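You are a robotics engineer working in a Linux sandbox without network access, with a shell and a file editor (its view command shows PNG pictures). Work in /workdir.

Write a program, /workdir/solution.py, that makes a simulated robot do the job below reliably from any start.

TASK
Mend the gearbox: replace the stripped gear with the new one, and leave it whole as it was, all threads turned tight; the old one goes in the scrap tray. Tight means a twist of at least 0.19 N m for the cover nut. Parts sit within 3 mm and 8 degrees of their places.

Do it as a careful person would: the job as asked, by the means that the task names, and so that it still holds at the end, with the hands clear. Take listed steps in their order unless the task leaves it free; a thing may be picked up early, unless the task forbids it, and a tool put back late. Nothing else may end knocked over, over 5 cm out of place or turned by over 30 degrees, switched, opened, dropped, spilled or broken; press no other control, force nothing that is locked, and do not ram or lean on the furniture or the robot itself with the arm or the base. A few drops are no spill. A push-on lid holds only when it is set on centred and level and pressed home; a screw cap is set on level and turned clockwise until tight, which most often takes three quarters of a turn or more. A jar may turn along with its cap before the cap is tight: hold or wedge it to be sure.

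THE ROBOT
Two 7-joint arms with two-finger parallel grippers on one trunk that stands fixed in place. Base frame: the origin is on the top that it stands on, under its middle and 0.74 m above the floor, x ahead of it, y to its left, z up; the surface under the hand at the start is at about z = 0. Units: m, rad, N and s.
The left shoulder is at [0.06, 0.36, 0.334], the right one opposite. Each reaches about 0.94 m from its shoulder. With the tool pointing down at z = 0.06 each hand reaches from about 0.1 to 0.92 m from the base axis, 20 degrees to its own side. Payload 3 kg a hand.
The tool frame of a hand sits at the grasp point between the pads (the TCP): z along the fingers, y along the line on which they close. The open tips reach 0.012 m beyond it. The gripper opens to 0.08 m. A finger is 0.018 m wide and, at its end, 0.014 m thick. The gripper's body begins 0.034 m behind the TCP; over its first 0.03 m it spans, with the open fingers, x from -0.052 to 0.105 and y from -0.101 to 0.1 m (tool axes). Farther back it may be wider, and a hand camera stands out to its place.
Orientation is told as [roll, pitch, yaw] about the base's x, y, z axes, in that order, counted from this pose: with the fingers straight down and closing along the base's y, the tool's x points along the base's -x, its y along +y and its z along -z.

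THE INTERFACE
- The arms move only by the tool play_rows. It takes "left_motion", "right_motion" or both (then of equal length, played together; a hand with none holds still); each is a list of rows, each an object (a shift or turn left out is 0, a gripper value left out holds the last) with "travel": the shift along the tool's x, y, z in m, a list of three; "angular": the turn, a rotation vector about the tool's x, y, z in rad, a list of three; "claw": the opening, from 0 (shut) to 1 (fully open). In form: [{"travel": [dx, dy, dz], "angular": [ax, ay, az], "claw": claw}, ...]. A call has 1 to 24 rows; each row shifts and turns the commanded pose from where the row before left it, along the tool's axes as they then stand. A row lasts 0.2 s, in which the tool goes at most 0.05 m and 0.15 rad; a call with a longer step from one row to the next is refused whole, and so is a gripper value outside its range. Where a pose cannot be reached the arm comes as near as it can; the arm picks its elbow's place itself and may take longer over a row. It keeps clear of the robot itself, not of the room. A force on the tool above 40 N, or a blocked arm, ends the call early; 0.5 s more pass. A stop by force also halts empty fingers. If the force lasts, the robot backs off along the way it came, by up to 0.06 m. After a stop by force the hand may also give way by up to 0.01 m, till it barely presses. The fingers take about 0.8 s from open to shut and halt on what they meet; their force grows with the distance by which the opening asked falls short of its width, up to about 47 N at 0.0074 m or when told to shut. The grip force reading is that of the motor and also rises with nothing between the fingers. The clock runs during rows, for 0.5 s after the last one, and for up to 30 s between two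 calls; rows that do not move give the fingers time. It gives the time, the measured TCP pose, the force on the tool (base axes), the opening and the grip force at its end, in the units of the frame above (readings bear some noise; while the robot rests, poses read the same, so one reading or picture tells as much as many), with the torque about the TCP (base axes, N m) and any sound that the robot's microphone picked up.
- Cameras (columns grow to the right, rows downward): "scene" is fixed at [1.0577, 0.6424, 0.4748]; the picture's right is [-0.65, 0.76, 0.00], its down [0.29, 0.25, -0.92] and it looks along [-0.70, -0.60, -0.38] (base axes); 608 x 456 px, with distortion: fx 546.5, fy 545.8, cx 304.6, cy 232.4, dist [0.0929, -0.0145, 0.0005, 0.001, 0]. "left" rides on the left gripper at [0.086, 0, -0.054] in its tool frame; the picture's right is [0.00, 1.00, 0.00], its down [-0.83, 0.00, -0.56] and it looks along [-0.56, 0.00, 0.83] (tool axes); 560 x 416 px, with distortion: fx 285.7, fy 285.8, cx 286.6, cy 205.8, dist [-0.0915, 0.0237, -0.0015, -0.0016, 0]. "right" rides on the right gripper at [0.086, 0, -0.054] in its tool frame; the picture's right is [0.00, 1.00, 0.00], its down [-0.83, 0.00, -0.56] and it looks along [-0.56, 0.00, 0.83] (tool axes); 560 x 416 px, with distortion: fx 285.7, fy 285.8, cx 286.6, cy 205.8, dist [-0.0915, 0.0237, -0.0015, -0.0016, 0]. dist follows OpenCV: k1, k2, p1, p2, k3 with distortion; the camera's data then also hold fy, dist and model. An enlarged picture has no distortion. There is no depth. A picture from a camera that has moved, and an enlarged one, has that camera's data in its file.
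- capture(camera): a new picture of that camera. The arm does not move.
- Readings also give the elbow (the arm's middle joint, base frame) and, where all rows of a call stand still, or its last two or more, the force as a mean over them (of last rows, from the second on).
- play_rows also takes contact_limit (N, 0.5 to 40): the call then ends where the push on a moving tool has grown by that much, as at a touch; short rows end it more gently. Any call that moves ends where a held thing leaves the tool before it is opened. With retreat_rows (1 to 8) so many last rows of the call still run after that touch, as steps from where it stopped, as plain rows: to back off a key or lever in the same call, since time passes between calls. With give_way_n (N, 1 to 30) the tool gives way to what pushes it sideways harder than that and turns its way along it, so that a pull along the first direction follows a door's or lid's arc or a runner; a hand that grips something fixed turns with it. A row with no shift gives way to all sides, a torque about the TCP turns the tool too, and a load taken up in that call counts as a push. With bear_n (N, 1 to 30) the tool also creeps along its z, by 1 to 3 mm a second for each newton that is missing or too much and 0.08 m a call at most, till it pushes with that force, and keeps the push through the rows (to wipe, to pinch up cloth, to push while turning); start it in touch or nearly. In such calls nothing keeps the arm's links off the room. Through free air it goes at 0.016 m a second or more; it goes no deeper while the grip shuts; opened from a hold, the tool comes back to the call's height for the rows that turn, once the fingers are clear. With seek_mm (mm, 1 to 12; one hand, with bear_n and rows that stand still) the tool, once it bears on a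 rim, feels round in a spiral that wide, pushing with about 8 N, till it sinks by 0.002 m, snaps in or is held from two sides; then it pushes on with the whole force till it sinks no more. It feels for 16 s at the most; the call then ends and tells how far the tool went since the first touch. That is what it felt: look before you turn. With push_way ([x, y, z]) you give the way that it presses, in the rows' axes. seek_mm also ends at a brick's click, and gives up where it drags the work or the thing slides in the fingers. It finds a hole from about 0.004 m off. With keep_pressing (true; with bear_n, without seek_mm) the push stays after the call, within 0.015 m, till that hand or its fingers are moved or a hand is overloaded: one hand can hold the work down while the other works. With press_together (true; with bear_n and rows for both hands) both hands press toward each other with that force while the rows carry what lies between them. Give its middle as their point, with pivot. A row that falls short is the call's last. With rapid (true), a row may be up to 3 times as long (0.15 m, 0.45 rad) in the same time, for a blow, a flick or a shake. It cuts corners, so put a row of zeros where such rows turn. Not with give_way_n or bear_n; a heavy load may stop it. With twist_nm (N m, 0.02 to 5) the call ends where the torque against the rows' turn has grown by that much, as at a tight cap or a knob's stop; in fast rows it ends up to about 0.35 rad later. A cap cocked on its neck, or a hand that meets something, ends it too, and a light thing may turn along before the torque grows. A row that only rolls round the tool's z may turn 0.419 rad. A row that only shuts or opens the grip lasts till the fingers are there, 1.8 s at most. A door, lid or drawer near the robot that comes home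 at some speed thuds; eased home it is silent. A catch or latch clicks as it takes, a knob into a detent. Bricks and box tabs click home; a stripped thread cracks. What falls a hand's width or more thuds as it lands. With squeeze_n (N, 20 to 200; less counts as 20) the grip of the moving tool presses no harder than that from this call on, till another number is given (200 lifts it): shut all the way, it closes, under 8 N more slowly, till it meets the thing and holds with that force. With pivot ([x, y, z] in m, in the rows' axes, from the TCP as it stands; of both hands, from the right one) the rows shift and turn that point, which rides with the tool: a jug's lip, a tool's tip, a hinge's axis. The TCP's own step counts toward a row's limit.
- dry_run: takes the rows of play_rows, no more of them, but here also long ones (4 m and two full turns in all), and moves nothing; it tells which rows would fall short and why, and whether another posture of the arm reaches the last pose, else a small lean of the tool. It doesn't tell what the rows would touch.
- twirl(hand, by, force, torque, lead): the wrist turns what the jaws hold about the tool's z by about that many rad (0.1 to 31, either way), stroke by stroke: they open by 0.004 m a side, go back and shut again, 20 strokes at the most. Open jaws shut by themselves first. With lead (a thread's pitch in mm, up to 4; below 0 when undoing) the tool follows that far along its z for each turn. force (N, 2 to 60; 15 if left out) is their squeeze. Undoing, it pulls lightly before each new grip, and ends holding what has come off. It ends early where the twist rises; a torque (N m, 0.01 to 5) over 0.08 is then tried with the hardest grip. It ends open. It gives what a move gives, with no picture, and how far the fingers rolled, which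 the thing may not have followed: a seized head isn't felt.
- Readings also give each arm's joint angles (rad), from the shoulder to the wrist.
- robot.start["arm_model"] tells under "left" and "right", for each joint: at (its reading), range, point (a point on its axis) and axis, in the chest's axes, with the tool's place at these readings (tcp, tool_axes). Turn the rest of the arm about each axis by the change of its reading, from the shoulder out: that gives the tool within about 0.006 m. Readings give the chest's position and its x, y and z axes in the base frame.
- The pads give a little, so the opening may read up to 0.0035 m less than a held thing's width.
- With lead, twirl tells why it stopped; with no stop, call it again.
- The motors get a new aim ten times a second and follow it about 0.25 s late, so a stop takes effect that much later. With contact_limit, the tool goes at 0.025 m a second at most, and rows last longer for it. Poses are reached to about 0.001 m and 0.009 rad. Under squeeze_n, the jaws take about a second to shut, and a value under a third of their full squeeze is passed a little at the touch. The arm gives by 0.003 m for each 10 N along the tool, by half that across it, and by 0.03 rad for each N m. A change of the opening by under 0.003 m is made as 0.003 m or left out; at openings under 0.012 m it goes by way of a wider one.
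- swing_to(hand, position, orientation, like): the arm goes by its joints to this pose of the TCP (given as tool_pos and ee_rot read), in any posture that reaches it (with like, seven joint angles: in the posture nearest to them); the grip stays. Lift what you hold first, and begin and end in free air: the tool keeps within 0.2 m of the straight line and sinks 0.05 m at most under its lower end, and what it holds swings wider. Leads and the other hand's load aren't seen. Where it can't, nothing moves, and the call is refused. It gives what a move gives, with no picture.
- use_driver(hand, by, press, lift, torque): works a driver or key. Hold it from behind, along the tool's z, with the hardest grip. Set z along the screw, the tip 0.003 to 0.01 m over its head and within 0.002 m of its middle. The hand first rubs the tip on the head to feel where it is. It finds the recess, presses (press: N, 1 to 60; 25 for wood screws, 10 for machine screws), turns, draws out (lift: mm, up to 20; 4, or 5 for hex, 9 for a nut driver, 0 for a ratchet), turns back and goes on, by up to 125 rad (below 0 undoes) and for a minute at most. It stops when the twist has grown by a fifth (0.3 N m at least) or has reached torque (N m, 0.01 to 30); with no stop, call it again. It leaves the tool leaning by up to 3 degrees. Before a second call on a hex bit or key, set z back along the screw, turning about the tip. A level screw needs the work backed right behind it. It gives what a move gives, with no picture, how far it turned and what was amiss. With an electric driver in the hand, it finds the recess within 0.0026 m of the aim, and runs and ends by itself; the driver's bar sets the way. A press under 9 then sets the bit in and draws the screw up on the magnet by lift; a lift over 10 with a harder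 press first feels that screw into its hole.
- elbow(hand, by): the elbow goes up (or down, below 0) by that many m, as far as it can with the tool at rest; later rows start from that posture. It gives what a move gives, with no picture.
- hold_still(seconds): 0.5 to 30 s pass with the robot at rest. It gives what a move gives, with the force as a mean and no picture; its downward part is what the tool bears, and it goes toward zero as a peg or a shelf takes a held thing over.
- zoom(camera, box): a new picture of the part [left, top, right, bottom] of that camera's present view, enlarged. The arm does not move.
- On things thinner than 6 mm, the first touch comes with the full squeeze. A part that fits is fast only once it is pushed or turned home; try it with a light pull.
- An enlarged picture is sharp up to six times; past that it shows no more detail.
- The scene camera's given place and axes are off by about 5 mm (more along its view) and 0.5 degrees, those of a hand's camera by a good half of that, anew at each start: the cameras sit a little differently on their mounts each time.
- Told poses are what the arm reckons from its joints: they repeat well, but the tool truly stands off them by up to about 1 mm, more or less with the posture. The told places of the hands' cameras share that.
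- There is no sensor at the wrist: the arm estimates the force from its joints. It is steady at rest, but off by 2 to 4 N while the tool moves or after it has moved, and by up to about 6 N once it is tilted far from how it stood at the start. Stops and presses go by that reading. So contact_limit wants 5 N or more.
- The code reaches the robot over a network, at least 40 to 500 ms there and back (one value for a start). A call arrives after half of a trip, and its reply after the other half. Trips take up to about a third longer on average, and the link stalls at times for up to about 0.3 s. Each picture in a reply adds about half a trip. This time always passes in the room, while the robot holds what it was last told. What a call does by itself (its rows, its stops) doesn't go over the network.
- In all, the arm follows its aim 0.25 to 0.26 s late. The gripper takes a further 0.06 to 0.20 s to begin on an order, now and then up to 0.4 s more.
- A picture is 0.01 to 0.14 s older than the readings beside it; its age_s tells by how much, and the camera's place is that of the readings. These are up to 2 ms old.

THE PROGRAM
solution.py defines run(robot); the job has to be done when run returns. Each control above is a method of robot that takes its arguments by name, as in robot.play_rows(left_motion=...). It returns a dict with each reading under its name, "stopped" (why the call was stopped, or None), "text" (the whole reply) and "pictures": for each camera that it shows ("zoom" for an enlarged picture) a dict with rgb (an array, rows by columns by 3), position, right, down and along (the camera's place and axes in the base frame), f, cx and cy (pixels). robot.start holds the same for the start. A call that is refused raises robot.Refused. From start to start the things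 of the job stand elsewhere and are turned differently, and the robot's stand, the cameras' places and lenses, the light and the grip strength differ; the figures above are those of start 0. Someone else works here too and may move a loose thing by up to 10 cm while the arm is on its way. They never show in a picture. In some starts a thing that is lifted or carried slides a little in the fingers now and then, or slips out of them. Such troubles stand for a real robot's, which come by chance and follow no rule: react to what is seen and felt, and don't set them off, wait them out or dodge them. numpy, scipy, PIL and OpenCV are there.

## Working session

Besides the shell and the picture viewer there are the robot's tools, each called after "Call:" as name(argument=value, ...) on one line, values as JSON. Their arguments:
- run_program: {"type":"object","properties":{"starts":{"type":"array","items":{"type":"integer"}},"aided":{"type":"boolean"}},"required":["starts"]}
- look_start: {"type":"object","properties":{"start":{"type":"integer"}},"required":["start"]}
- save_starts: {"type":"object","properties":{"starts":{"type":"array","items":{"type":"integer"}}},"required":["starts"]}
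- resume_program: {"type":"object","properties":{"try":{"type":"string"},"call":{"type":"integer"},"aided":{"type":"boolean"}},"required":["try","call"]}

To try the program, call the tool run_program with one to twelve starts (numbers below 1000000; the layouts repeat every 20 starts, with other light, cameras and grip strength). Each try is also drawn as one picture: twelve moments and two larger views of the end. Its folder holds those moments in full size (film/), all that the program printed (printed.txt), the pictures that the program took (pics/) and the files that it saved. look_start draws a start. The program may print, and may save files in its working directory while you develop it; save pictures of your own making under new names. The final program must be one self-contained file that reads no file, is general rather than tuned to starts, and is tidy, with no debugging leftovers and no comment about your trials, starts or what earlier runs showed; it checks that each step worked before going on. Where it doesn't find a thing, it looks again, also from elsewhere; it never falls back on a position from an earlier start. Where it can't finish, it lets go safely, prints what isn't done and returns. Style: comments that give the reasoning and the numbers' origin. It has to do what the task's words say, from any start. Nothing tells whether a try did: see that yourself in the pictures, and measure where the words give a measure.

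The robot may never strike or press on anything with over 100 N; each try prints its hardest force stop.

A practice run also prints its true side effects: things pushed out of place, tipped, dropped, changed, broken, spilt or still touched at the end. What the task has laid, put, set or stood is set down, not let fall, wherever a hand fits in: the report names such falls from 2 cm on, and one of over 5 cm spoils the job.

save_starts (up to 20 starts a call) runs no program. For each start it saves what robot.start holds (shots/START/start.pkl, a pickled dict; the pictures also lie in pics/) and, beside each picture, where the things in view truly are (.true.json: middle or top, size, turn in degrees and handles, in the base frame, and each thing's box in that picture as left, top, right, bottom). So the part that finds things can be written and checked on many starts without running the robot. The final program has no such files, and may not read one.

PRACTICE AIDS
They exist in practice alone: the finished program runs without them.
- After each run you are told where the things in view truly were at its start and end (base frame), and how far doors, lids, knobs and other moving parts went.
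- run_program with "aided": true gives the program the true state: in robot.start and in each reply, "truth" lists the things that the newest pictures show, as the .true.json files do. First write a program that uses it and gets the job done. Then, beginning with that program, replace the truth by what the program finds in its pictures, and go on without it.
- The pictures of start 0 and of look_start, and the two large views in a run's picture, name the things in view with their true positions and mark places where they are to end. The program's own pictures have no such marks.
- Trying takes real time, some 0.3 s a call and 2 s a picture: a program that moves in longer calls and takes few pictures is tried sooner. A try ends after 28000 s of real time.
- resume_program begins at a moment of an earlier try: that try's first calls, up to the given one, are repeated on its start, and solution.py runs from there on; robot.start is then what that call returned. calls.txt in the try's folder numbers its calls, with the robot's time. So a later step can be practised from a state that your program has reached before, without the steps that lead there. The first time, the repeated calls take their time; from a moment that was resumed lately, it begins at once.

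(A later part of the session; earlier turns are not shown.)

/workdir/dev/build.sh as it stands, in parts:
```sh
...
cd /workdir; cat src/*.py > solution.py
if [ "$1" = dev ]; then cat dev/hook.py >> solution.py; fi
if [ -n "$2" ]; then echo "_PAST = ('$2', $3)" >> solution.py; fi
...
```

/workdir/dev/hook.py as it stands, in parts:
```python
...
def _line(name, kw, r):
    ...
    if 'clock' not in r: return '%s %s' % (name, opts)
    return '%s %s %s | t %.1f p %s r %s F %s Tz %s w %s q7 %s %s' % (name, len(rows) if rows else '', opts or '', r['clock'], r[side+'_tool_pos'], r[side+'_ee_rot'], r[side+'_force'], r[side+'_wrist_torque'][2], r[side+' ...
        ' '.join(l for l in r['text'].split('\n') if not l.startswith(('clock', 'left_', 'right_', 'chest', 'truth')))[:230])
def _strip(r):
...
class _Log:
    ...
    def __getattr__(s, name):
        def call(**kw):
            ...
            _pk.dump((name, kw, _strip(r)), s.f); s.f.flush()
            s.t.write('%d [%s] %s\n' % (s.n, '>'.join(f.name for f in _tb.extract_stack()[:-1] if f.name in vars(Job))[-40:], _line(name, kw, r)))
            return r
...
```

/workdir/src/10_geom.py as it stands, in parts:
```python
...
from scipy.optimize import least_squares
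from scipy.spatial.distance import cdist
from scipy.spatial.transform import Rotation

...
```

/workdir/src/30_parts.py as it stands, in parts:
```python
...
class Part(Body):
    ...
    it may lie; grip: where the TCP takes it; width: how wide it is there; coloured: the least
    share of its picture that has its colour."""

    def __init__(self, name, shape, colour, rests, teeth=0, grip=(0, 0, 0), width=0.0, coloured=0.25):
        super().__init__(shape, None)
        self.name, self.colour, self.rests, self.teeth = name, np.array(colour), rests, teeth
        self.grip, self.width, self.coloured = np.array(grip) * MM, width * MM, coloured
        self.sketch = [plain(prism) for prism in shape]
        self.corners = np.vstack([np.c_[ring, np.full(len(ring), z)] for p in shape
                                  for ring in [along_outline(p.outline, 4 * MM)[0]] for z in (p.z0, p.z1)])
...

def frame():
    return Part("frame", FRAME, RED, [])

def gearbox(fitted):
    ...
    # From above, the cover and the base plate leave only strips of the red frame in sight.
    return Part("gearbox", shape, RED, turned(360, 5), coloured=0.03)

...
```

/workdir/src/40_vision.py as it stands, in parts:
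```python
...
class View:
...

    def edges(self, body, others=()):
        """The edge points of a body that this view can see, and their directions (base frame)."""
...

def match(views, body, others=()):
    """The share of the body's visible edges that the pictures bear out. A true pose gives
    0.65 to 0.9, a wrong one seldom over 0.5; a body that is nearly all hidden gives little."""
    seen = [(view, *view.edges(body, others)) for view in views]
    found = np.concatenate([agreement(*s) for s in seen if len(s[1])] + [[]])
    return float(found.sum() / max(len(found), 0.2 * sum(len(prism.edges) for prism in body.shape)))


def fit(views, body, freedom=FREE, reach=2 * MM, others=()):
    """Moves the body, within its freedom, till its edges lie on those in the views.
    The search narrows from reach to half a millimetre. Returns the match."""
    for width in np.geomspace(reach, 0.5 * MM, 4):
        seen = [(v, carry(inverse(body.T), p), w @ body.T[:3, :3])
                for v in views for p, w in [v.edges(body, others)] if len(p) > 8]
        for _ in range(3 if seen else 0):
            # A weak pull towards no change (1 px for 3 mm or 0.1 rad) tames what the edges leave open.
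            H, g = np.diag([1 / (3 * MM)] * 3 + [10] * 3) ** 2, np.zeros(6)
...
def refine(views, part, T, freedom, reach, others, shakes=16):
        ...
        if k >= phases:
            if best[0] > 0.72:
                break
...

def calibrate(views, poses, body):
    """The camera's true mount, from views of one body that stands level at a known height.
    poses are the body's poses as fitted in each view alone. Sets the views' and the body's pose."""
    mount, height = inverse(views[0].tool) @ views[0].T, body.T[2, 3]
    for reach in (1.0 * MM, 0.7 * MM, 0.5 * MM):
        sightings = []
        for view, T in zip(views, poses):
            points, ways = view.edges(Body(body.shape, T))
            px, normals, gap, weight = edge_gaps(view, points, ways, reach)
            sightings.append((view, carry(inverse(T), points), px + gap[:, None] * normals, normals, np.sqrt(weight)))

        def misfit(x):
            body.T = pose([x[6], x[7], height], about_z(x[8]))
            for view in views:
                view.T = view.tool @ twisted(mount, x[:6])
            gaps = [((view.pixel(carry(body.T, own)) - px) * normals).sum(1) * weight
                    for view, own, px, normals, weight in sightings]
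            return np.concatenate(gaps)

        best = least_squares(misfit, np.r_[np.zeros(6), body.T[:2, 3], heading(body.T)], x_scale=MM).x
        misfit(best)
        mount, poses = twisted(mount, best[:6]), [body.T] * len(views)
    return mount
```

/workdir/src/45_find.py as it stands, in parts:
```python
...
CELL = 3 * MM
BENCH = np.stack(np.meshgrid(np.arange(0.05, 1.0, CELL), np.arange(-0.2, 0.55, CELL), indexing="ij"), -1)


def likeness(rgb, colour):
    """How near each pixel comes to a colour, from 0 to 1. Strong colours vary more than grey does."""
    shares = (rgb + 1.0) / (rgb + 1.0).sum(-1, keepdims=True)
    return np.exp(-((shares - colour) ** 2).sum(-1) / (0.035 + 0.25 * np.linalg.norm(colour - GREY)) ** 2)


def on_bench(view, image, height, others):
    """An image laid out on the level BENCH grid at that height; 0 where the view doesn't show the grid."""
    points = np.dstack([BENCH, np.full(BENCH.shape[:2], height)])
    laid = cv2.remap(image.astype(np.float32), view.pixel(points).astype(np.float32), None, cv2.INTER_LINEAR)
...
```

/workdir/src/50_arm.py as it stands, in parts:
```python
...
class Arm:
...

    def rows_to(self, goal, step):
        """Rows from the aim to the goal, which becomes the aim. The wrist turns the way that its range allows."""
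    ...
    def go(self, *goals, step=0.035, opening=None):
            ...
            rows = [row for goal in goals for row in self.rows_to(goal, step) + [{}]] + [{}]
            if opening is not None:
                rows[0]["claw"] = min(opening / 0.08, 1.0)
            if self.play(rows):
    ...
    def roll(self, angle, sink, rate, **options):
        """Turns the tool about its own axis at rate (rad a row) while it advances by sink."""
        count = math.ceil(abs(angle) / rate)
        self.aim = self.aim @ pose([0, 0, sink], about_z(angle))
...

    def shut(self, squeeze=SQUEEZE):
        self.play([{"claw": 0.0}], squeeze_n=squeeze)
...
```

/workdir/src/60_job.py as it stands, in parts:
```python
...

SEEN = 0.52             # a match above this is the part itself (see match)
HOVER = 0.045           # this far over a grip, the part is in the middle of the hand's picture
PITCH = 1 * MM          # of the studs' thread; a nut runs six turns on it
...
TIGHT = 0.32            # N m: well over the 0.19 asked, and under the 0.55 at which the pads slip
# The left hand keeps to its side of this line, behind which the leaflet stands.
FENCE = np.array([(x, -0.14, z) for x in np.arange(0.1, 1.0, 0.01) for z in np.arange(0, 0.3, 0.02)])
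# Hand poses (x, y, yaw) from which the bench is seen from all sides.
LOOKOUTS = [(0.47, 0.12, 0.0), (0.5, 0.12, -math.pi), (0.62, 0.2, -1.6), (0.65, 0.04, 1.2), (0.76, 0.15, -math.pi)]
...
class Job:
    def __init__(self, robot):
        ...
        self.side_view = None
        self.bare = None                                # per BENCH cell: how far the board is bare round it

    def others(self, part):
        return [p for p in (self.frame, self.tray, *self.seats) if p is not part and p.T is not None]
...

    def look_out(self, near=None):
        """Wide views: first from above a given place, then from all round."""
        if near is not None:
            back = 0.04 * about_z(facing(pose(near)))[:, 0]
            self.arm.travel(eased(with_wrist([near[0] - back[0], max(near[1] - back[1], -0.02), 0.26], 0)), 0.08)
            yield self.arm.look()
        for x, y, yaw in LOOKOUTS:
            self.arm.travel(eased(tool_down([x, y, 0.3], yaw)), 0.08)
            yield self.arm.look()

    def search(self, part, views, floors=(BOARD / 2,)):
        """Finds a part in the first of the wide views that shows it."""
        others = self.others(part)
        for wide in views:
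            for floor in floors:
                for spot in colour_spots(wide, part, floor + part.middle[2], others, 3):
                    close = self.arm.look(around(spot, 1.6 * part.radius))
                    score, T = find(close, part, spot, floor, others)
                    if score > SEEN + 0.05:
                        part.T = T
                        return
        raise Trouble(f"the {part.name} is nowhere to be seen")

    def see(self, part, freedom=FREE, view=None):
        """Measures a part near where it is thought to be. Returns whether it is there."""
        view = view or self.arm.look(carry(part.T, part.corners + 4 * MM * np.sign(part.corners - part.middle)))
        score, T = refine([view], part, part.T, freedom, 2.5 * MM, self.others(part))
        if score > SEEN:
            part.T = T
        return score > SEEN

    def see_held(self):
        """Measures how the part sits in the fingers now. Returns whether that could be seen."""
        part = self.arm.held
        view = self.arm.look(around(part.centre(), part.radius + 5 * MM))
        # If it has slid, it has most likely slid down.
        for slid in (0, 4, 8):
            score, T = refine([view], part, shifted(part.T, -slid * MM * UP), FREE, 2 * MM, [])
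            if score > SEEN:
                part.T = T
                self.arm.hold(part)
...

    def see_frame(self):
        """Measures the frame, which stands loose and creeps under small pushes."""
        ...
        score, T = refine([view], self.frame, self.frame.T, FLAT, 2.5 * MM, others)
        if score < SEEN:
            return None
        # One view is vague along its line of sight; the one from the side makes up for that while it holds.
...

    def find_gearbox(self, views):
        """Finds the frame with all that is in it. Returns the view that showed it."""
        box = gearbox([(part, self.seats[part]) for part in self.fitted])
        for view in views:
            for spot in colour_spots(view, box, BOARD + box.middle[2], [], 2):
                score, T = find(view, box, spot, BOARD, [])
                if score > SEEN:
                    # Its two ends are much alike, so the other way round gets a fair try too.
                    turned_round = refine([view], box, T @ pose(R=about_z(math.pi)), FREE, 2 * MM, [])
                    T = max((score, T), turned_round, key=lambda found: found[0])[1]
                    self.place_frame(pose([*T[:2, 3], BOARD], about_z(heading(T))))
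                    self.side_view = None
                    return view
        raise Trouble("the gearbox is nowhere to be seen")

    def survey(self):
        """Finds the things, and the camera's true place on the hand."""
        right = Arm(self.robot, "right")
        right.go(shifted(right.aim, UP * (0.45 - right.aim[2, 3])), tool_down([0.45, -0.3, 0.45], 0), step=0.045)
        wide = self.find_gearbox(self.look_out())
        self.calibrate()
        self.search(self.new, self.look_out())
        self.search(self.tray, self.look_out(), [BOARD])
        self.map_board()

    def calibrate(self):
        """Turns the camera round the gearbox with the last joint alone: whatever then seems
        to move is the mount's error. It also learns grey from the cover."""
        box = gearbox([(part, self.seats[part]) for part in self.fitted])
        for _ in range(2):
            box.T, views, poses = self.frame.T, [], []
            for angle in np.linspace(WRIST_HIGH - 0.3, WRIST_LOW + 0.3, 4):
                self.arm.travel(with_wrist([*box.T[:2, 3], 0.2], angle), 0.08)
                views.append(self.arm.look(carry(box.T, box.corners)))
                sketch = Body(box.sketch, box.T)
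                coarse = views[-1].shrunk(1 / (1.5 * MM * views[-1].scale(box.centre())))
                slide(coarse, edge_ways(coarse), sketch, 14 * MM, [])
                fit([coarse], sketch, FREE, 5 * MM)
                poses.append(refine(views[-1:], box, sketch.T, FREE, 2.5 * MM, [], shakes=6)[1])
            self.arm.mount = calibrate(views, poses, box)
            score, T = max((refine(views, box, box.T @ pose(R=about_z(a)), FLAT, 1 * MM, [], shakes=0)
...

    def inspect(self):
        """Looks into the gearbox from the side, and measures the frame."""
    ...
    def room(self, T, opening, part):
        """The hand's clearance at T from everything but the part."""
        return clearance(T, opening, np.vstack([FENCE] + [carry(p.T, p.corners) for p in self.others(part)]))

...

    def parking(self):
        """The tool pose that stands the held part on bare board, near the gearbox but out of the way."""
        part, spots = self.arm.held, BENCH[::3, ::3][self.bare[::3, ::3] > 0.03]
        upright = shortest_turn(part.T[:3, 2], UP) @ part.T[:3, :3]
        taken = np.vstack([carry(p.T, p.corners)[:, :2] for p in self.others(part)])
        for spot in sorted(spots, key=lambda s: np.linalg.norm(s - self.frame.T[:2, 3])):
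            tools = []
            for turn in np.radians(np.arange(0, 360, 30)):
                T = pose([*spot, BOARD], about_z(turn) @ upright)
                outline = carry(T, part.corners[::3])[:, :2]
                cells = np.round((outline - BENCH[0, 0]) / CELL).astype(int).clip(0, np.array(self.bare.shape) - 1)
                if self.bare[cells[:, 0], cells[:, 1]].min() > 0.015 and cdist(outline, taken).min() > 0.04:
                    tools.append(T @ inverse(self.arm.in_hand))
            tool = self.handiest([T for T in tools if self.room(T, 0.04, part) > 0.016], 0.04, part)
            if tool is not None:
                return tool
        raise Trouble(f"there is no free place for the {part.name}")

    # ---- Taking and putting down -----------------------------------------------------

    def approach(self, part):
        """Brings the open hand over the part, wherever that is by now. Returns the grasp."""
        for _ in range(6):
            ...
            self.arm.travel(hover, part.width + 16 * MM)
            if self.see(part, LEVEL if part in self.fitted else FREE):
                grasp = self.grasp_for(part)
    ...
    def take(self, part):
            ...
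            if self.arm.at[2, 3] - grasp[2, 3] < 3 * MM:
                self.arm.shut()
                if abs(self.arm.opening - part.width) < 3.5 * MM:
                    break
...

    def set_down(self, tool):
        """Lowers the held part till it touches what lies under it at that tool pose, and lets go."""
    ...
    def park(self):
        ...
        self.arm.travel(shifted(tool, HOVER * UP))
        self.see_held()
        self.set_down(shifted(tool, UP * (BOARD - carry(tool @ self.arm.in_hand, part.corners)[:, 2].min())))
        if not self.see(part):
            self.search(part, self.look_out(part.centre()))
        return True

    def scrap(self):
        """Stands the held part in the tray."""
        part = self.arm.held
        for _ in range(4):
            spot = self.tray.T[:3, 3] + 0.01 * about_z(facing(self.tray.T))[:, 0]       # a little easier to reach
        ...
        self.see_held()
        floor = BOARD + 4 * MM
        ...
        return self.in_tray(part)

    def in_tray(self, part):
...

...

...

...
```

View /workdir/pics/b.png

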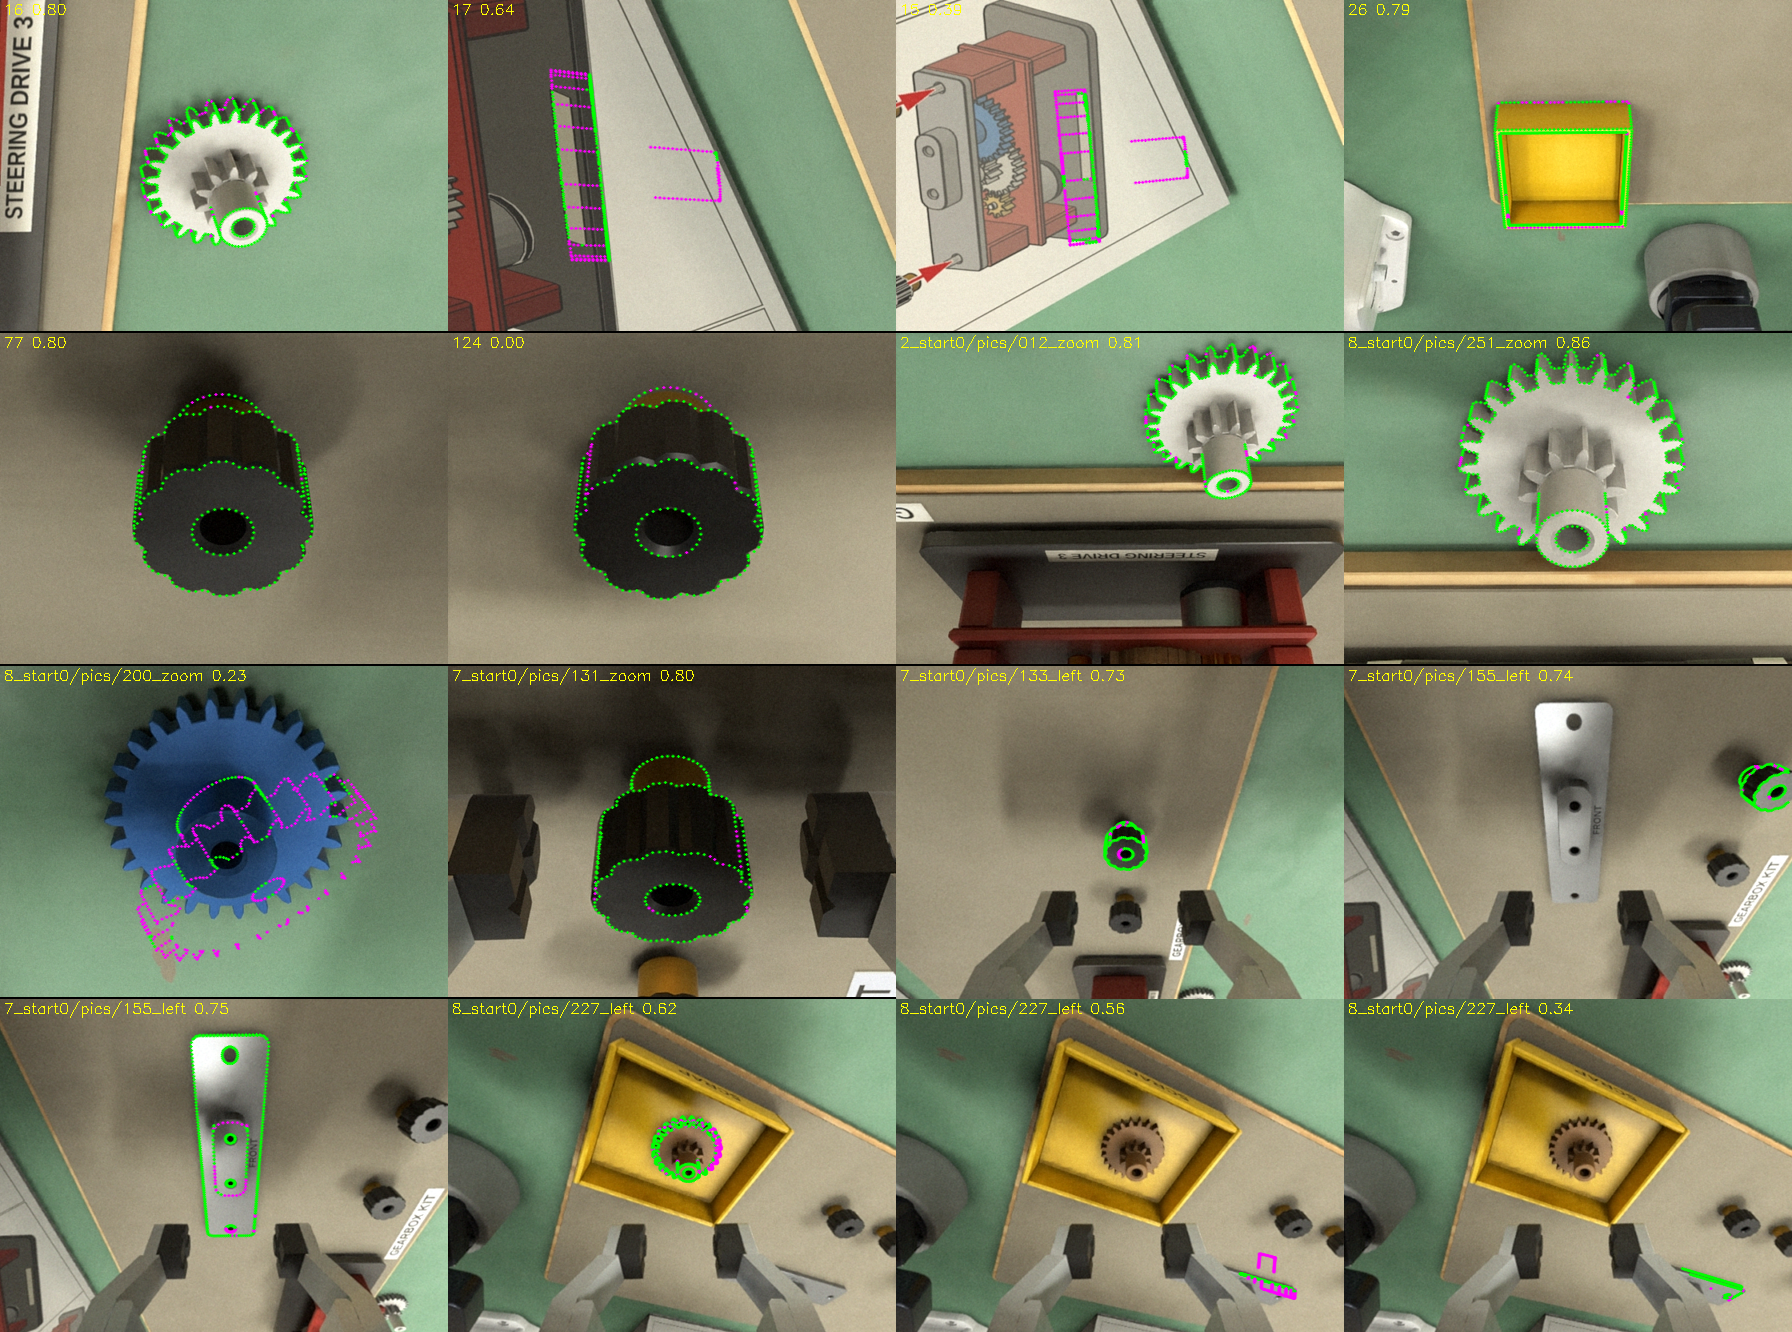

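```bash
cd /workdir; python3 - <<'E'
p='src/40_vision.py'; s=open(p).read()
a=s.index("def match("); b=s.index("def fit(")
s=s[:a]+'''def match(views, body, others=()):
    """The share of the body's visible edges that the pictures bear out, in the direction where it is
    least: some straight line in the room mustn't pass for a part. A true pose gives 0.6 to 0.85,
    a wrong one seldom over 0.4; a body that is nearly all hidden gives little."""
    borne_out, expected = np.zeros((2, 2)), 1e-6 * np.eye(2)
    for view in views:
        points, ways = view.edges(body, others)
        if len(points):
            normals = view.across(points, ways)[1]
            borne_out += normals.T @ (normals * agreement(view, points, ways)[:, None])
            expected += normals.T @ normals
    visible = np.trace(expected) / sum(len(prism.edges) for prism in body.shape)
    return float(np.linalg.eigvals(np.linalg.solve(expected, borne_out)).real.min() * min(visible / 0.2, 1))


'''+s[b:]
open(p,'w').write(s)
p='src/45_find.py'; s=open(p).read()
a=s.index("def likeness("); b=s.index("def on_bench(")
s=s[:a]+'''def likeness(rgb, colour):
    """How near each pixel comes to a colour, from 0 to 1. Strong colours vary more than grey does,
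    and the hue of a dark pixel is mostly grain and stray light."""
    total = (rgb + 1.0).sum(-1)
    spread = (0.035 + 0.25 * np.linalg.norm(colour - GREY)) ** 2 + (5 / total) ** 2
    return np.exp(-(((rgb + 1.0) / total[..., None] - colour) ** 2).sum(-1) / spread)


'''+s[b:]
s=s.replace("np.arange(-0.2, 0.55, CELL)","np.arange(-0.14, 0.55, CELL)")
open(p,'w').write(s)
E
python3 dev/t5.py
```

```text
16 n [([0.614, 0.22], 0.76), ([0.647, 0.16], 0.0), ([0.581, 0.16], 0.18)] 6.2s
     [621.76 221.6   -0.36] head 0.33 lean 0.2
17 n [([0.482, -0.122], 0.0), ([0.518, -0.14], 0.07)] 4.9s
     [ 468.02 -118.3    69.43] head 105.08 lean 133.0
15 n [([0.602, -0.14], 0.09)] 2.0s
     [ 572.02 -152.06   31.78] head 151.52 lean 137.3
26 scrap tray [([0.179, 0.121], 0.78), ([0.224, 0.169], 0.63), ([0.116, 0.103], 0.78)] 4.6s
     [168.15 125.25  17.35] head 0.10 lean 0.3
77 n [([0.434, 0.067], 0.77), ([0.443, 0.046], 0.44), ([0.455, 0.076], 0.35)] 3.5s
     [419.63  60.74  12.48] head 17.46 lean 1.5
124 n [([0.455, -0.053], 0.71), ([0.446, -0.032], 0.71), ([0.434, -0.062], 0.39)] 4.0s
     [455.42 -37.26  12.97] head 16.16 lean 2.0
2_start0/pics/012_zoom n [([0.617, 0.235], 0.76), ([0.578, 0.07], 0.18), ([0.536, 0.067], 0.27)] 5.7s
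     [620.85 221.36  -0.09] head 30.28 lean 0.3
8_start0/pics/251_zoom n [([0.623, 0.229], 0.82), ([0.632, 0.19], 0.0), ([0.593, 0.202], 0.24)] 5.5s
     [621.13 221.17  -0.1 ] head 30.34 lean 0.2
8_start0/pics/200_zoom output gear [([0.395, 0.259], 0.22)] 2.2s
     [410.17 268.19  20.9 ] head 50.19 lean 140.0
7_start0/pics/131_zoom n [([0.359, 0.118], 0.44), ([0.338, 0.127], 0.76), ([0.377, 0.133], 0.34)] 3.0s
     [330.37 119.91  11.09] head 69.22 lean 0.4
7_start0/pics/133_left n [([0.344, 0.121], 0.72), ([0.425, 0.121], 0.67), ([0.479, 0.169], 0.0)] 2.5s
     [329.85 119.51  11.24] head 10.00 lean 0.3
7_start0/pics/155_left n [([0.338, 0.133], 0.74), ([0.302, 0.001], 0.44), ([0.434, -0.002], 0.19)] 2.7s
     [329.84 119.02  11.79] head 38.32 lean 1.1
7_start0/pics/155_left cover [([0.389, -0.002], 0.68), ([0.323, 0.001], 0.68), ([0.431, 0.154], 0.0)] 6.2s
     [369.38  -0.07  10.35] head 0.05 lean 0.5
8_start0/pics/227_left o [([0.17, 0.124], 0.58), ([0.188, 0.16], 0.27), ([0.134, 0.106], 0.25)] 6.4s
     [169.23 124.09  14.33] head 47.44 lean 0.4
8_start0/pics/227_left n [([0.431, 0.013], 0.05), ([0.356, 0.109], 0.0), ([0.392, 0.022], 0.13)] 5.4s
     [366.04  40.12  38.91] head -129.56 lean 134.6
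8_start0/pics/227_left cover [([0.428, 0.019], 0.2), ([0.353, 0.106], 0.0), ([0.365, 0.04], 0.21)] 5.6s
     [380.75  -7.22   4.47] head -178.83 lean 1.7
```

```bash
cd /workdir; python3 - <<'E'
def edit(p, pairs):
    s=open(p).read()
    for a,b in pairs:
        if isinstance(a,tuple):
            i=s.index(a[0]); j=s.index(a[1],i); s=s[:i]+b+s[j:]
        else:
            assert s.count(a)==1,(p,a,s.count(a)); s=s.replace(a,b)
    open(p,'w').write(s)
open('dev/ed.py','w').write('''def edit(p, pairs):
    p='/workdir/'+p; s=open(p).read()
    for a,b in pairs:
        if isinstance(a,tuple):
            i=s.index(a[0]); j=s.index(a[1],i) if a[1] else len(s); s=s[:i]+b+s[j:]
        else:
            assert s.count(a)==1,(p,a,s.count(a)); s=s.replace(a,b)
    open(p,'w').write(s)
''')
edit('src/40_vision.py',[("if best[0] > 0.72:","if best[0] > 0.66:"),
(("def calibrate(","\n    return mount"),'''def calibrate(views, poses, body):
    """The camera's true mount, from views of one body that stands level at a known height.
    poses are the body's poses as fitted in each view alone. Sets the views' and the body's pose."""
    height, x = body.T[2, 3], np.r_[np.zeros(6), body.T[:2, 3], heading(body.T)]
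    for reach in (1.0 * MM, 0.7 * MM, 0.5 * MM):
        sightings = []
        for view, T in zip(views, poses):
            points, ways = view.edges(Body(body.shape, T))
            px, normals, gap, weight = edge_gaps(view, points, ways, reach)
            # The points of a view share the error of the arm's pose, so together they count as six of 0.2 mm.
            weight = np.sqrt(6 * weight / (weight.sum() + 1)) / (0.2 * MM * view.scale(T[:3, 3]))
            sightings.append((view, carry(inverse(T), points), px + gap[:, None] * normals, normals, weight))

        def misfit(x):
            body.T = pose([x[6], x[7], height], about_z(x[8]))
            for view in views:
                view.T = view.tool @ twisted(MOUNT, x[:6])
            gaps = [((view.pixel(carry(body.T, own)) - px) * normals).sum(1) * weight
                    for view, own, px, normals, weight in sightings]
            return np.concatenate(gaps + [x[:3] / (3 * MM), x[3:6] / 0.005])    # how far mounts are said to be off

        x = least_squares(misfit, x, x_scale=MM).x
        misfit(x)
        poses = [body.T] * len(views)'''),
("    return mount\n","    return twisted(MOUNT, x[:6])\n")])
edit('src/50_arm.py',[(("    def rows_to(","    def go("),'''    def row(self, goal):
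        """One row from the aim to the goal. Shifts count in whole tenths of a millimetre,
        so the aim keeps track of the rounding and the next row makes up for it."""
        step = inverse(self.aim) @ goal
        travel, angular = step[:3, 3].round(4), turn_vector(step[:3, :3]).round(3)
        self.aim = self.aim @ pose(travel, spin(angular))
        return {"travel": travel.tolist(), "angular": angular.tolist()}

    def rows_to(self, goal, step):
        """Rows along a straight line to the goal. The wrist turns the way that its range allows."""
        start = self.aim
        swing = turn_vector(shortest_turn(start[:3, 2], goal[:3, 2]))
        roll = heading(inverse(pose(R=spin(swing) @ start[:3, :3])) @ goal)
        expected = wrist_angle(start) + facing(start) - wrist_angle(goal) - facing(goal)
        roll = expected + wrap(roll - expected)
        shift = goal[:3, 3] - start[:3, 3]
        count = max(1, math.ceil(np.linalg.norm(shift) / step), math.ceil(math.hypot(*swing, roll) / 0.14))
        return [self.row(pose(start[:3, 3] + s * shift, spin(s * swing) @ start[:3, :3] @ about_z(s * roll)))
                for s in np.linspace(0, 1, count + 1)[1:]]

'''),
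(("        count = math.ceil(abs(angle) / rate)","    def shut("),'''        start, shares = self.aim, np.linspace(0, 1, math.ceil(abs(angle) / rate) + 1)[1:]
        return self.play([self.row(start @ pose([0, 0, s * sink], about_z(s * angle))) for s in shares], **options)

''')])
E
cat > dev/t6.py <<'E'
exec(open('/workdir/dev/lg.py').read().split("if __name__")[0])
L=records('010')
fit_=[(cover(),COVER_SEAT),(output_gear(),OUTPUT_SEAT),(middle_gear('o',BROWN),MIDDLE_SEAT),(nut('a'),NUT_SEATS[0]),(nut('b'),NUT_SEATS[1])]
box=gearbox(fit_)
for ns in [(5,7,9,11),(3,5,7,9,11),(3,5,7,9,11,25)]:
    box.T=pose([0.5906,0.113,BOARD]); views=[view(L,n) for n in ns]; poses=[]
    for v in views:
        t0=time.time()
        s,T=find(v,box,box.centre(),BOARD,[],[box.T[:3,:3]]); poses.append(T); print(v.name,'%.2f'%s,show(T),'%.1f'%(time.time()-t0))
    m=calibrate(views,poses,box); d=inverse(MOUNT)@m
    print(ns,d[:3,3]/MM,turn_vector(d[:3,:3]),show(box.T),[round(match([v],box),2) for v in views], match(views,box),match(views,Body(box.shape,box.T@pose(R=about_z(math.pi)))))
    for v in views: print('    ',show(refine([v],box,box.T,FLAT,1*MM,[],0)[1]),show(refine([v],box,box.T,FREE,1*MM,[],0)[1]))
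v=view(L,34,m); n=nut('a')
for fr in (FLAT,LEVEL): s,T=refine([v],n,box.T@NUT_SEATS[0],fr,2.5*MM,[]); print(s,show(T))
for k in (71,118):
    v=view(L,k,m); s,T=refine([v],n,v.tool@pose([0,0,0.024],TOOL_DOWN),FREE,2*MM,[]); print(s,show(inverse(v.tool)@T))
E
python3 dev/t6.py
```

```text
5 0.55 [590.08 114.78   6.79] head 0.35 lean 0.2 2.0
7 0.67 [591.33 113.16   6.05] head 0.32 lean 0.3 0.5
9 0.53 [589.51 112.07   6.52] head 0.28 lean 0.5 2.1
11 0.66 [588.43 114.13   5.93] head 0.46 lean 0.4 1.9
(5, 7, 9, 11) [-1.1253  2.5131 -4.5044] [0.0039 0.003  0.0023] [589.91 113.56  11.  ] head 0.35 lean 0.0 [0.53, 0.67, 0.53, 0.66] 0.6510631206548617 0.6056055709215393
     [589.85 113.54  11.  ] head 0.28 lean 0.0 [589.71 113.42  11.61] head 0.33 lean 0.2
     [589.94 113.52  11.  ] head 0.29 lean 0.0 [589.94 113.53  10.88] head 0.30 lean 0.0
     [589.89 113.59  11.  ] head 0.34 lean 0.0 [589.89 113.47  11.33] head 0.26 lean 0.3
     [589.85 113.51  11.  ] head 0.46 lean 0.0 [589.78 113.66  10.59] head 0.43 lean 0.1
3 0.61 [590.6  112.98   7.06] head 0.04 lean 0.6 1.9
5 0.55 [590.08 114.78   6.79] head 0.35 lean 0.2 1.9
7 0.67 [591.33 113.16   6.05] head 0.32 lean 0.3 0.4
9 0.53 [589.51 112.07   6.52] head 0.28 lean 0.5 1.8
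11 0.66 [588.43 114.13   5.93] head 0.46 lean 0.4 1.8
(3, 5, 7, 9, 11) [-1.1856  2.243  -4.5466] [0.0025 0.0031 0.0037] [589.88 113.56  11.  ] head 0.21 lean 0.0 [0.57, 0.52, 0.64, 0.53, 0.64] 0.6479162566654629 0.6374101352816725
     [589.79 113.52  11.  ] head -0.06 lean 0.0 [588.94 113.29  11.69] head -0.04 lean 0.4
     [589.84 113.61  11.  ] head 0.22 lean 0.0 [589.68 113.54  11.6 ] head 0.27 lean 0.2
     [589.99 113.53  11.  ] head 0.22 lean 0.0 [590.06 113.56  10.86] head 0.24 lean 0.1
     [589.9  113.55  11.  ] head 0.23 lean 0.0 [589.91 113.35  11.29] head 0.22 lean 0.3
     [589.87 113.52  11.  ] head 0.38 lean 0.0 [589.66 113.67  10.75] head 0.38 lean 0.2
3 0.61 [590.6  112.98   7.06] head 0.04 lean 0.6 2.0
5 0.55 [590.08 114.78   6.79] head 0.35 lean 0.2 1.9
7 0.67 [591.33 113.16   6.05] head 0.32 lean 0.3 0.5
9 0.53 [589.51 112.07   6.52] head 0.28 lean 0.5 2.0
11 0.66 [588.43 114.13   5.93] head 0.46 lean 0.4 2.0
25 0.56 [590.41 114.48   7.97] head 0.22 lean 0.5 1.2
(3, 5, 7, 9, 11, 25) [-1.2745  2.0686 -4.4942] [0.0016 0.0034 0.0052] [589.96 113.58  11.  ] head 0.13 lean 0.0 [0.61, 0.52, 0.65, 0.54, 0.65, 0.52] 0.6509531719775344 0.5966369927298157
     [589.91 113.53  11.  ] head -0.12 lean 0.0 [589.12 113.38  11.73] head -0.10 lean 0.3
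     [589.85 113.67  11.  ] head 0.16 lean 0.0 [589.65 113.67  11.54] head 0.21 lean 0.3
     [590.05 113.54  11.  ] head 0.15 lean 0.0 [590.19 113.6   10.78] head 0.18 lean 0.2
     [589.91 113.57  11.  ] head 0.08 lean 0.0 [589.95 113.23  11.26] head 0.14 lean 0.4
     [589.89 113.52  11.  ] head 0.30 lean 0.0 [589.54 113.6   10.51] head 0.31 lean 0.2
     [590.57 113.39  11.  ] head -0.13 lean 0.0 [591.78 113.7   12.7 ] head 0.04 lean 0.6
0.6541180936778414 [516.16 113.44 102.  ] head 17.21 lean 0.0
0.6700440532358181 [517.08 112.26 103.79] head 17.20 lean 0.0
0.8301626891538237 [-1.5   0.17 25.31] head 147.68 lean 179.3
0.7646133871641765 [-0.22 -0.05 22.89] head 155.90 lean 179.4
```

```bash
cd /workdir; python3 - <<'E'
exec(open('dev/ed.py').read())
edit('src/30_parts.py',[
('''    share of its picture that has its colour."""

    def __init__(self, name, shape, colour, rests, teeth=0, grip=(0, 0, 0), width=0.0, coloured=0.25):''',
'''    share of its picture that has its colour; enough: the least match that counts as seeing it."""

    def __init__(self, name, shape, colour, rests, teeth=0, grip=(0, 0, 0), width=0.0, coloured=0.25, enough=0.5):'''),
("""        self.grip, self.width, self.coloured = np.array(grip) * MM, width * MM, coloured
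        self.sketch = [plain(prism) for prism in shape]
""","""        self.grip, self.width, self.coloured, self.enough = np.array(grip) * MM, width * MM, coloured, enough
"""),
('''def frame():
    return Part("frame", FRAME, RED, [])''','''# Many of the frame's edges are red on red, so less of it is borne out than of the small parts.
def frame():
    return Part("frame", FRAME, RED, [], enough=0.4)'''),
("coloured=0.03)","coloured=0.03, enough=0.4)"),
])
edit('src/60_job.py',[
("SEEN = 0.52             # a match above this is the part itself (see match)\n",""),
(("# The left hand keeps to its side","# Hand poses (x, y, yaw)"),""),
(("        self.bare = None ","    def others("),'''        self.bare = np.zeros(BENCH.shape[:2], bool)     # where the board was bare when last seen
        self.board_colour = None
        self.fence = np.zeros((0, 3))                   # points that keep the hand off the leaflet

'''),
(("    def look_out(","    def see_frame("),'''    def look_out(self, near=None):
        """Wide views: first from above a given place, then from all round."""
        stations = [tool_down([x, y, 0.3], yaw) for x, y, yaw in LOOKOUTS]
        if near is not None:
            x, y, _ = near - 0.04 * about_z(facing(pose(near)))[:, 0]
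            stations.insert(0, with_wrist([x, max(y, -0.02), 0.26], 0))
        for station in stations:
            self.arm.travel(eased(station), 0.08)
            yield self.arm.look()

    def search(self, part, views, floors=(BOARD / 2,)):
        """Finds a part in the first of the wide views that shows it."""
        others = self.others(part)
        for wide in views:
            for floor in floors:
                for spot in colour_spots(wide, part, floor + part.middle[2], others, 3):
                    close = self.arm.look(around(spot, 1.6 * part.radius))
                    score, T = find(close, part, spot, floor, others)
                    if score > part.enough:
                        part.T = T
                        return
        raise Trouble(f"the {part.name} is nowhere to be seen")

    def see(self, part, freedom=FREE):
        """Measures a part near where it is thought to be. Returns whether it is there."""
        view = self.arm.look(carry(part.T, part.corners + 4 * MM * np.sign(part.corners - part.middle)))
        score, T = refine([view], part, part.T, freedom, 2.5 * MM, self.others(part))
        if score > part.enough:
            part.T = T
        return score > part.enough

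    def see_held(self):
        """Measures how the part sits in the fingers now. Returns whether that could be seen."""
        part = self.arm.held
        view = self.arm.look(around(part.centre(), part.radius + 5 * MM))
        # If it has slid, it has most likely slid down.
        for slid in (0, 4, 8):
            score, T = refine([view], part, shifted(part.T, -slid * MM * UP), FREE, 2 * MM, [])
            if score > part.enough:
                part.T = T
                self.arm.hold(part)
                return True
        return False

'''),
("        if score < SEEN:\n            return None","        if score < self.frame.enough:\n            return None"),
(("    def find_gearbox(","    def inspect("),'''    def find_gearbox(self, views):
        """Finds the frame with all that is in it."""
        box = gearbox([(part, self.seats[part]) for part in self.fitted])
        held = [self.arm.held] if self.arm.held else []
        for view in views:
            for spot in colour_spots(view, box, BOARD + box.middle[2], held, 2):
                score, T = find(view, box, spot, BOARD, held)
                if score > box.enough:
                    # Its two ends are much alike. Once it is known which is which, they don't swap.
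                    angle = heading(T)
                    if self.frame.T is not None:
                        angle = heading(self.frame.T) + wrap(angle - heading(self.frame.T), math.pi)
                    self.place_frame(pose([*T[:2, 3], BOARD], about_z(angle)))
                    self.side_view = None
                    return
        raise Trouble("the gearbox is nowhere to be seen")

    def survey(self):
        """Finds the things, and the camera's true place on the hand."""
        right = Arm(self.robot, "right")
        right.go(shifted(right.aim, UP * (0.45 - right.aim[2, 3])), tool_down([0.45, -0.3, 0.45], 0), step=0.045)
        if not any(self.calibrate(itertools.islice(self.look_out(), first, None)) for first in range(3)):
            raise Trouble("the pictures of the gearbox don't agree")
        self.search(self.new, self.noting(self.look_out()))
        self.search(self.tray, self.noting(itertools.islice(self.look_out(), 1, None)), [BOARD])
        # The leaflet stands just behind the board's right edge, and leans away from it.
        edge = np.percentile(BENCH[self.bare][:, 1], 0.5) - 0.015
        self.fence = np.array([(x, edge - 0.3 * z, z) for x in np.arange(0.1, 1, 0.01) for z in np.arange(0, 0.3, 0.01)])

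    def calibrate(self, wide_views):
        """Finds the gearbox and turns the camera round it: whatever then seems to move is the mount's
        error. It also learns grey from the cover. Returns whether the pictures agreed."""
        self.find_gearbox(wide_views)
        box = gearbox([(part, self.seats[part]) for part in self.fitted])
        box.T = self.frame.T
        views = [self.arm.look(carry(box.T, box.corners))]
        for angle in np.linspace(WRIST_HIGH - 0.3, WRIST_LOW + 0.3, 4):
            self.arm.travel(with_wrist([*box.T[:2, 3], 0.2], angle))
            views.append(self.arm.look(carry(box.T, box.corners)))
        mount = calibrate(views, [find(v, box, box.centre(), BOARD, [], [box.T[:3, :3]])[1] for v in views], box)
        # Only the boss on the cover, which is off centre, tells the gearbox's ends apart.
        score, T = max(((match(views, Body(COVER[1:], T @ COVER_SEAT)), T)
                        for T in (box.T, box.T @ pose(R=about_z(math.pi)))), key=lambda found: found[0])
        if min(score, match(views, box)) < box.enough:
            return False
        self.place_frame(refine(views, box, T, FLAT, 1 * MM, [], shakes=0)[1])
        plate = carry(T, [(x * MM, y * MM, 90 * MM) for x in (-55, -45, 30, 40, 50) for y in (-12, 0, 12)])
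        grey = np.median(np.vstack([view.sample(view.rgb, plate) for view in views]), axis=0)
        self.arm.mount, self.arm.cast = mount, grey / grey.mean()
        ring = carry(T, along_outline(slab(230, 130, 20) * MM, 5 * MM)[0] @ np.eye(3)[:2])
        board = np.median(np.vstack([view.sample(view.rgb, ring, [box]) for view in views]), axis=0) / self.arm.cast
        self.board_colour = board / board.sum()
        return True

    def note_board(self, view):
        """Notes where the view shows bare board: coloured as round the gearbox, and as light as its surroundings."""
        others, colours = self.others(None), view.colours()
        light = cv2.GaussianBlur(view.rgb[..., 1], (0, 0), 1)
        even = np.abs(light / (cv2.medianBlur(light, 61) + 1.0) - 1) < 0.25
        bare = on_bench(view, even & (likeness(colours, self.board_colour) > 0.5), BOARD, others) > 0.9
        self.bare = np.where(on_bench(view, view.valid, BOARD, others) > 0.9, bare, self.bare)

    def noting(self, views):
        for view in views:
            self.note_board(view)
            yield view

'''),
("np.vstack([FENCE] +","np.vstack([self.fence] +"),
(("    def parking(","    # ---- Taking"),'''    def parking(self):
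        """The tool pose that stands the held part on bare board, near the gearbox but out of the way."""
        part = self.arm.held
        margin = cv2.distanceTransform(self.bare.astype(np.uint8), cv2.DIST_L2, 5) * CELL
        spots = BENCH[::4, ::4][margin[::4, ::4] > 0.03]
        upright = shortest_turn(part.T[:3, 2], UP) @ part.T[:3, :3]
        taken = KDTree(np.vstack([carry(p.T, p.corners)[:, :2] for p in self.others(part)]))
        for spot in sorted(spots, key=lambda s: np.linalg.norm(s - self.frame.T[:2, 3])):
            tools = []
            for turn in np.radians(np.arange(0, 360, 30)):
                T = pose([*spot, BOARD], about_z(turn) @ upright)
                outline = carry(T, part.corners[::3])[:, :2]
                cells = np.round((outline - BENCH[0, 0]) / CELL).astype(int).clip(0, np.array(margin.shape) - 1)
                # 5 cm between the parts lets the open fingers in at any of them.
                if margin[cells[:, 0], cells[:, 1]].min() > 0.015 and taken.query(outline)[0].min() > 0.05:
                    tools.append(T @ inverse(self.arm.in_hand))
            tool = self.handiest([T for T in tools if self.room(T, 0.04, part) > 0.015], 0.04, part)
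            if tool is not None:
                return tool
        raise Trouble(f"there is no free place for the {part.name}")

'''),
("if self.see(part, LEVEL if part in self.fitted else FREE):","if self.see(part, FLAT if part in self.fitted else FREE):"),
("                self.arm.shut()\n                if abs(","                self.arm.shut(200 if part in self.nuts else SQUEEZE)\n                if abs("),
(("    def set_down(","    def scrap("),'''    def set_down(self, tool, floor):
        """Lowers the held part to that tool pose till it stands on the floor, and lets go.
        Returns False, and still holds the part, if something is in the way."""
        part, above = self.arm.held, self.arm.aim
        self.see_held()
        tool = shifted(tool, UP * (floor - carry(tool @ self.arm.in_hand, part.corners)[:, 2].min()))
        # The mat is 11 mm below the board, should the part have missed that.
        if not self.arm.feel(shifted(tool, 5 * MM * UP), 4 * MM) and not self.arm.feel(shifted(tool, -16 * MM * UP)):
            raise Trouble(f"the {part.name} finds nothing to stand on")
        if self.arm.at[2, 3] - tool[2, 3] > 4 * MM:
            self.arm.go(above, step=SLOW)
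            return False
        self.let_go()
        if not self.see(part):
            self.search(part, self.look_out(part.centre()))
        return True

    def let_go(self):
        self.arm.open(self.arm.opening + 16 * MM)
        self.arm.go(eased(shifted(self.arm.aim, HOVER * UP)), step=SLOW)

    def park(self):
        """Stands the held part on the board."""
        part, tool = self.arm.held, self.parking()
        self.arm.travel(shifted(tool, HOVER * UP))
        if self.set_down(tool, BOARD):
            return True
        self.bare &= np.linalg.norm(BENCH - tool[:2, 3], axis=2) > part.radius
        return False

'''),
("""        self.see_held()
        floor = BOARD + 4 * MM
        tool = eased(with_wrist([*spot[:2], floor + part.grip[2]], 0))
        self.set_down(shifted(tool, UP * (floor - carry(tool @ self.arm.in_hand, part.corners)[:, 2].min())))
        return self.in_tray(part)

    def in_tray(self, part):
        if not self.see(part):
            self.search(part, self.look_out(part.centre()))
""","""        floor = BOARD + 4 * MM
        return self.set_down(eased(with_wrist([*spot[:2], floor + part.grip[2]], 0)), floor) and self.in_tray(part)

    def in_tray(self, part):
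"""),
("math.hypot(*off[:2]) < MM)","math.hypot(*off[:2]) < 1.5 * MM)"),
(("    def over_seat(","    def is_seated("),'''    def over_seat(self, part):
        """Brings the held part to 9 mm over the studs' tips, in line with its seat. Returns the tool
        pose on the seat, or None if the part must be gripped afresh."""
        for _ in range(3):
            tool = self.seat_tool(part)
            if tool is None:
                break
            # Right under the cover, the frame would be hidden from the camera.
            self.arm.travel(shifted(tool, [0, 0.07 * (part is self.cover), CARRY - tool[2, 3]]))
            if not self.see_frame():
                self.find_gearbox(self.look_out(self.frame.centre()))
                continue
            tool = self.seat_tool(part) if self.see_held() and self.sits_true(part) else None
            if tool is not None:
                self.arm.travel(shifted(tool, UP * (107 * MM - self.seats[part][2, 3])))
            return tool
        return None

    def fit_in(self):
        """Lowers the held gear or cover onto its seat."""
        part = self.arm.held
        tool = self.over_seat(part)
        if tool is None:
            self.park()
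            return False
        above = self.arm.aim
        # Should tooth land on tooth, the gear is turned by quarters of a tooth.
        for quarter in (0, 1, -1, 2) if part.teeth else (0,):
            turned = pose(tool[:3, 3], about_z(quarter * math.pi / 2 / (part.teeth or 1)) @ tool[:3, :3])
            if quarter:
                self.arm.go(shifted(turned, UP * (self.arm.aim[2, 3] + 3 * MM - tool[2, 3])), step=SLOW)
            self.arm.feel(shifted(turned, -4 * MM * UP))
            short = self.arm.at[2, 3] - tool[2, 3]
            if short < 1.5 * MM:
                self.let_go()
                self.fitted.add(part)
                return self.is_seated(part)
            if short > 12 * MM:         # more than the teeth are high: it has missed its shaft
                break
        self.arm.feel(above, 4 * MM, 2 * TOUCH)
        return False

'''),
("""            return not self.park()
        # The nut slips""","""            self.park()
            return False
        # The nut slips"""),
])
edit('src/50_arm.py',[("            if opening is not None:\n","            if opening is not None and not self.held:\n")])
edit('src/40_vision.py',[("    def edges(self, body, others=()):",'''    def sample(self, image, points, bodies=()):
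        """The image's pixels at those of the points that the view shows."""
        column, row = np.round(self.pixel(points[self.shows(points, bodies)])).astype(int).T
        return image[row, column]

    def edges(self, body, others=()):''')])
edit('src/10_geom.py',[("from scipy.spatial.distance import cdist\n","from scipy.spatial import KDTree\n")])
edit('dev/hook.py',[("l.startswith(('clock', 'left_', 'right_', 'chest', 'truth')))[:230]","l.startswith(('clock', 'left_', 'right_', 'chest', 'truth', 'left joints', 'right joints')))[:200]"),
("'%s %s %s | t %.1f p %s r %s F %s Tz %s w %s q7 %s %s' % (name, len(rows) if rows else '', opts or '', r['clock'], r[side+'_tool_pos'], r[side+'_ee_rot'], r[side+'_force'],",
 "'%s %s %s| t %.0f p %s r %s F %s Tz %s w %s q7 %s %s' % (name.replace('play_rows', 'rows'), len(rows) if rows else '', ''.join('%s=%s ' % (k[:5], v) for k, v in opts.items()), r['clock'], '%.1f %.1f %.1f' % tuple(np.array(r[side+'_tool_pos']) / MM), '%.3f %.3f %.3f' % tuple(r[side+'_ee_rot']), '%.0f %.0f %.0f' % tuple(r[side+'_force']),"),
("[-40:], _line","[-28:], _line")])
E
grep -n "SEEN\|FENCE\|cdist\|sketch" src/*.py; dev/build.sh dev
```

```text
1409 solution.py
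```

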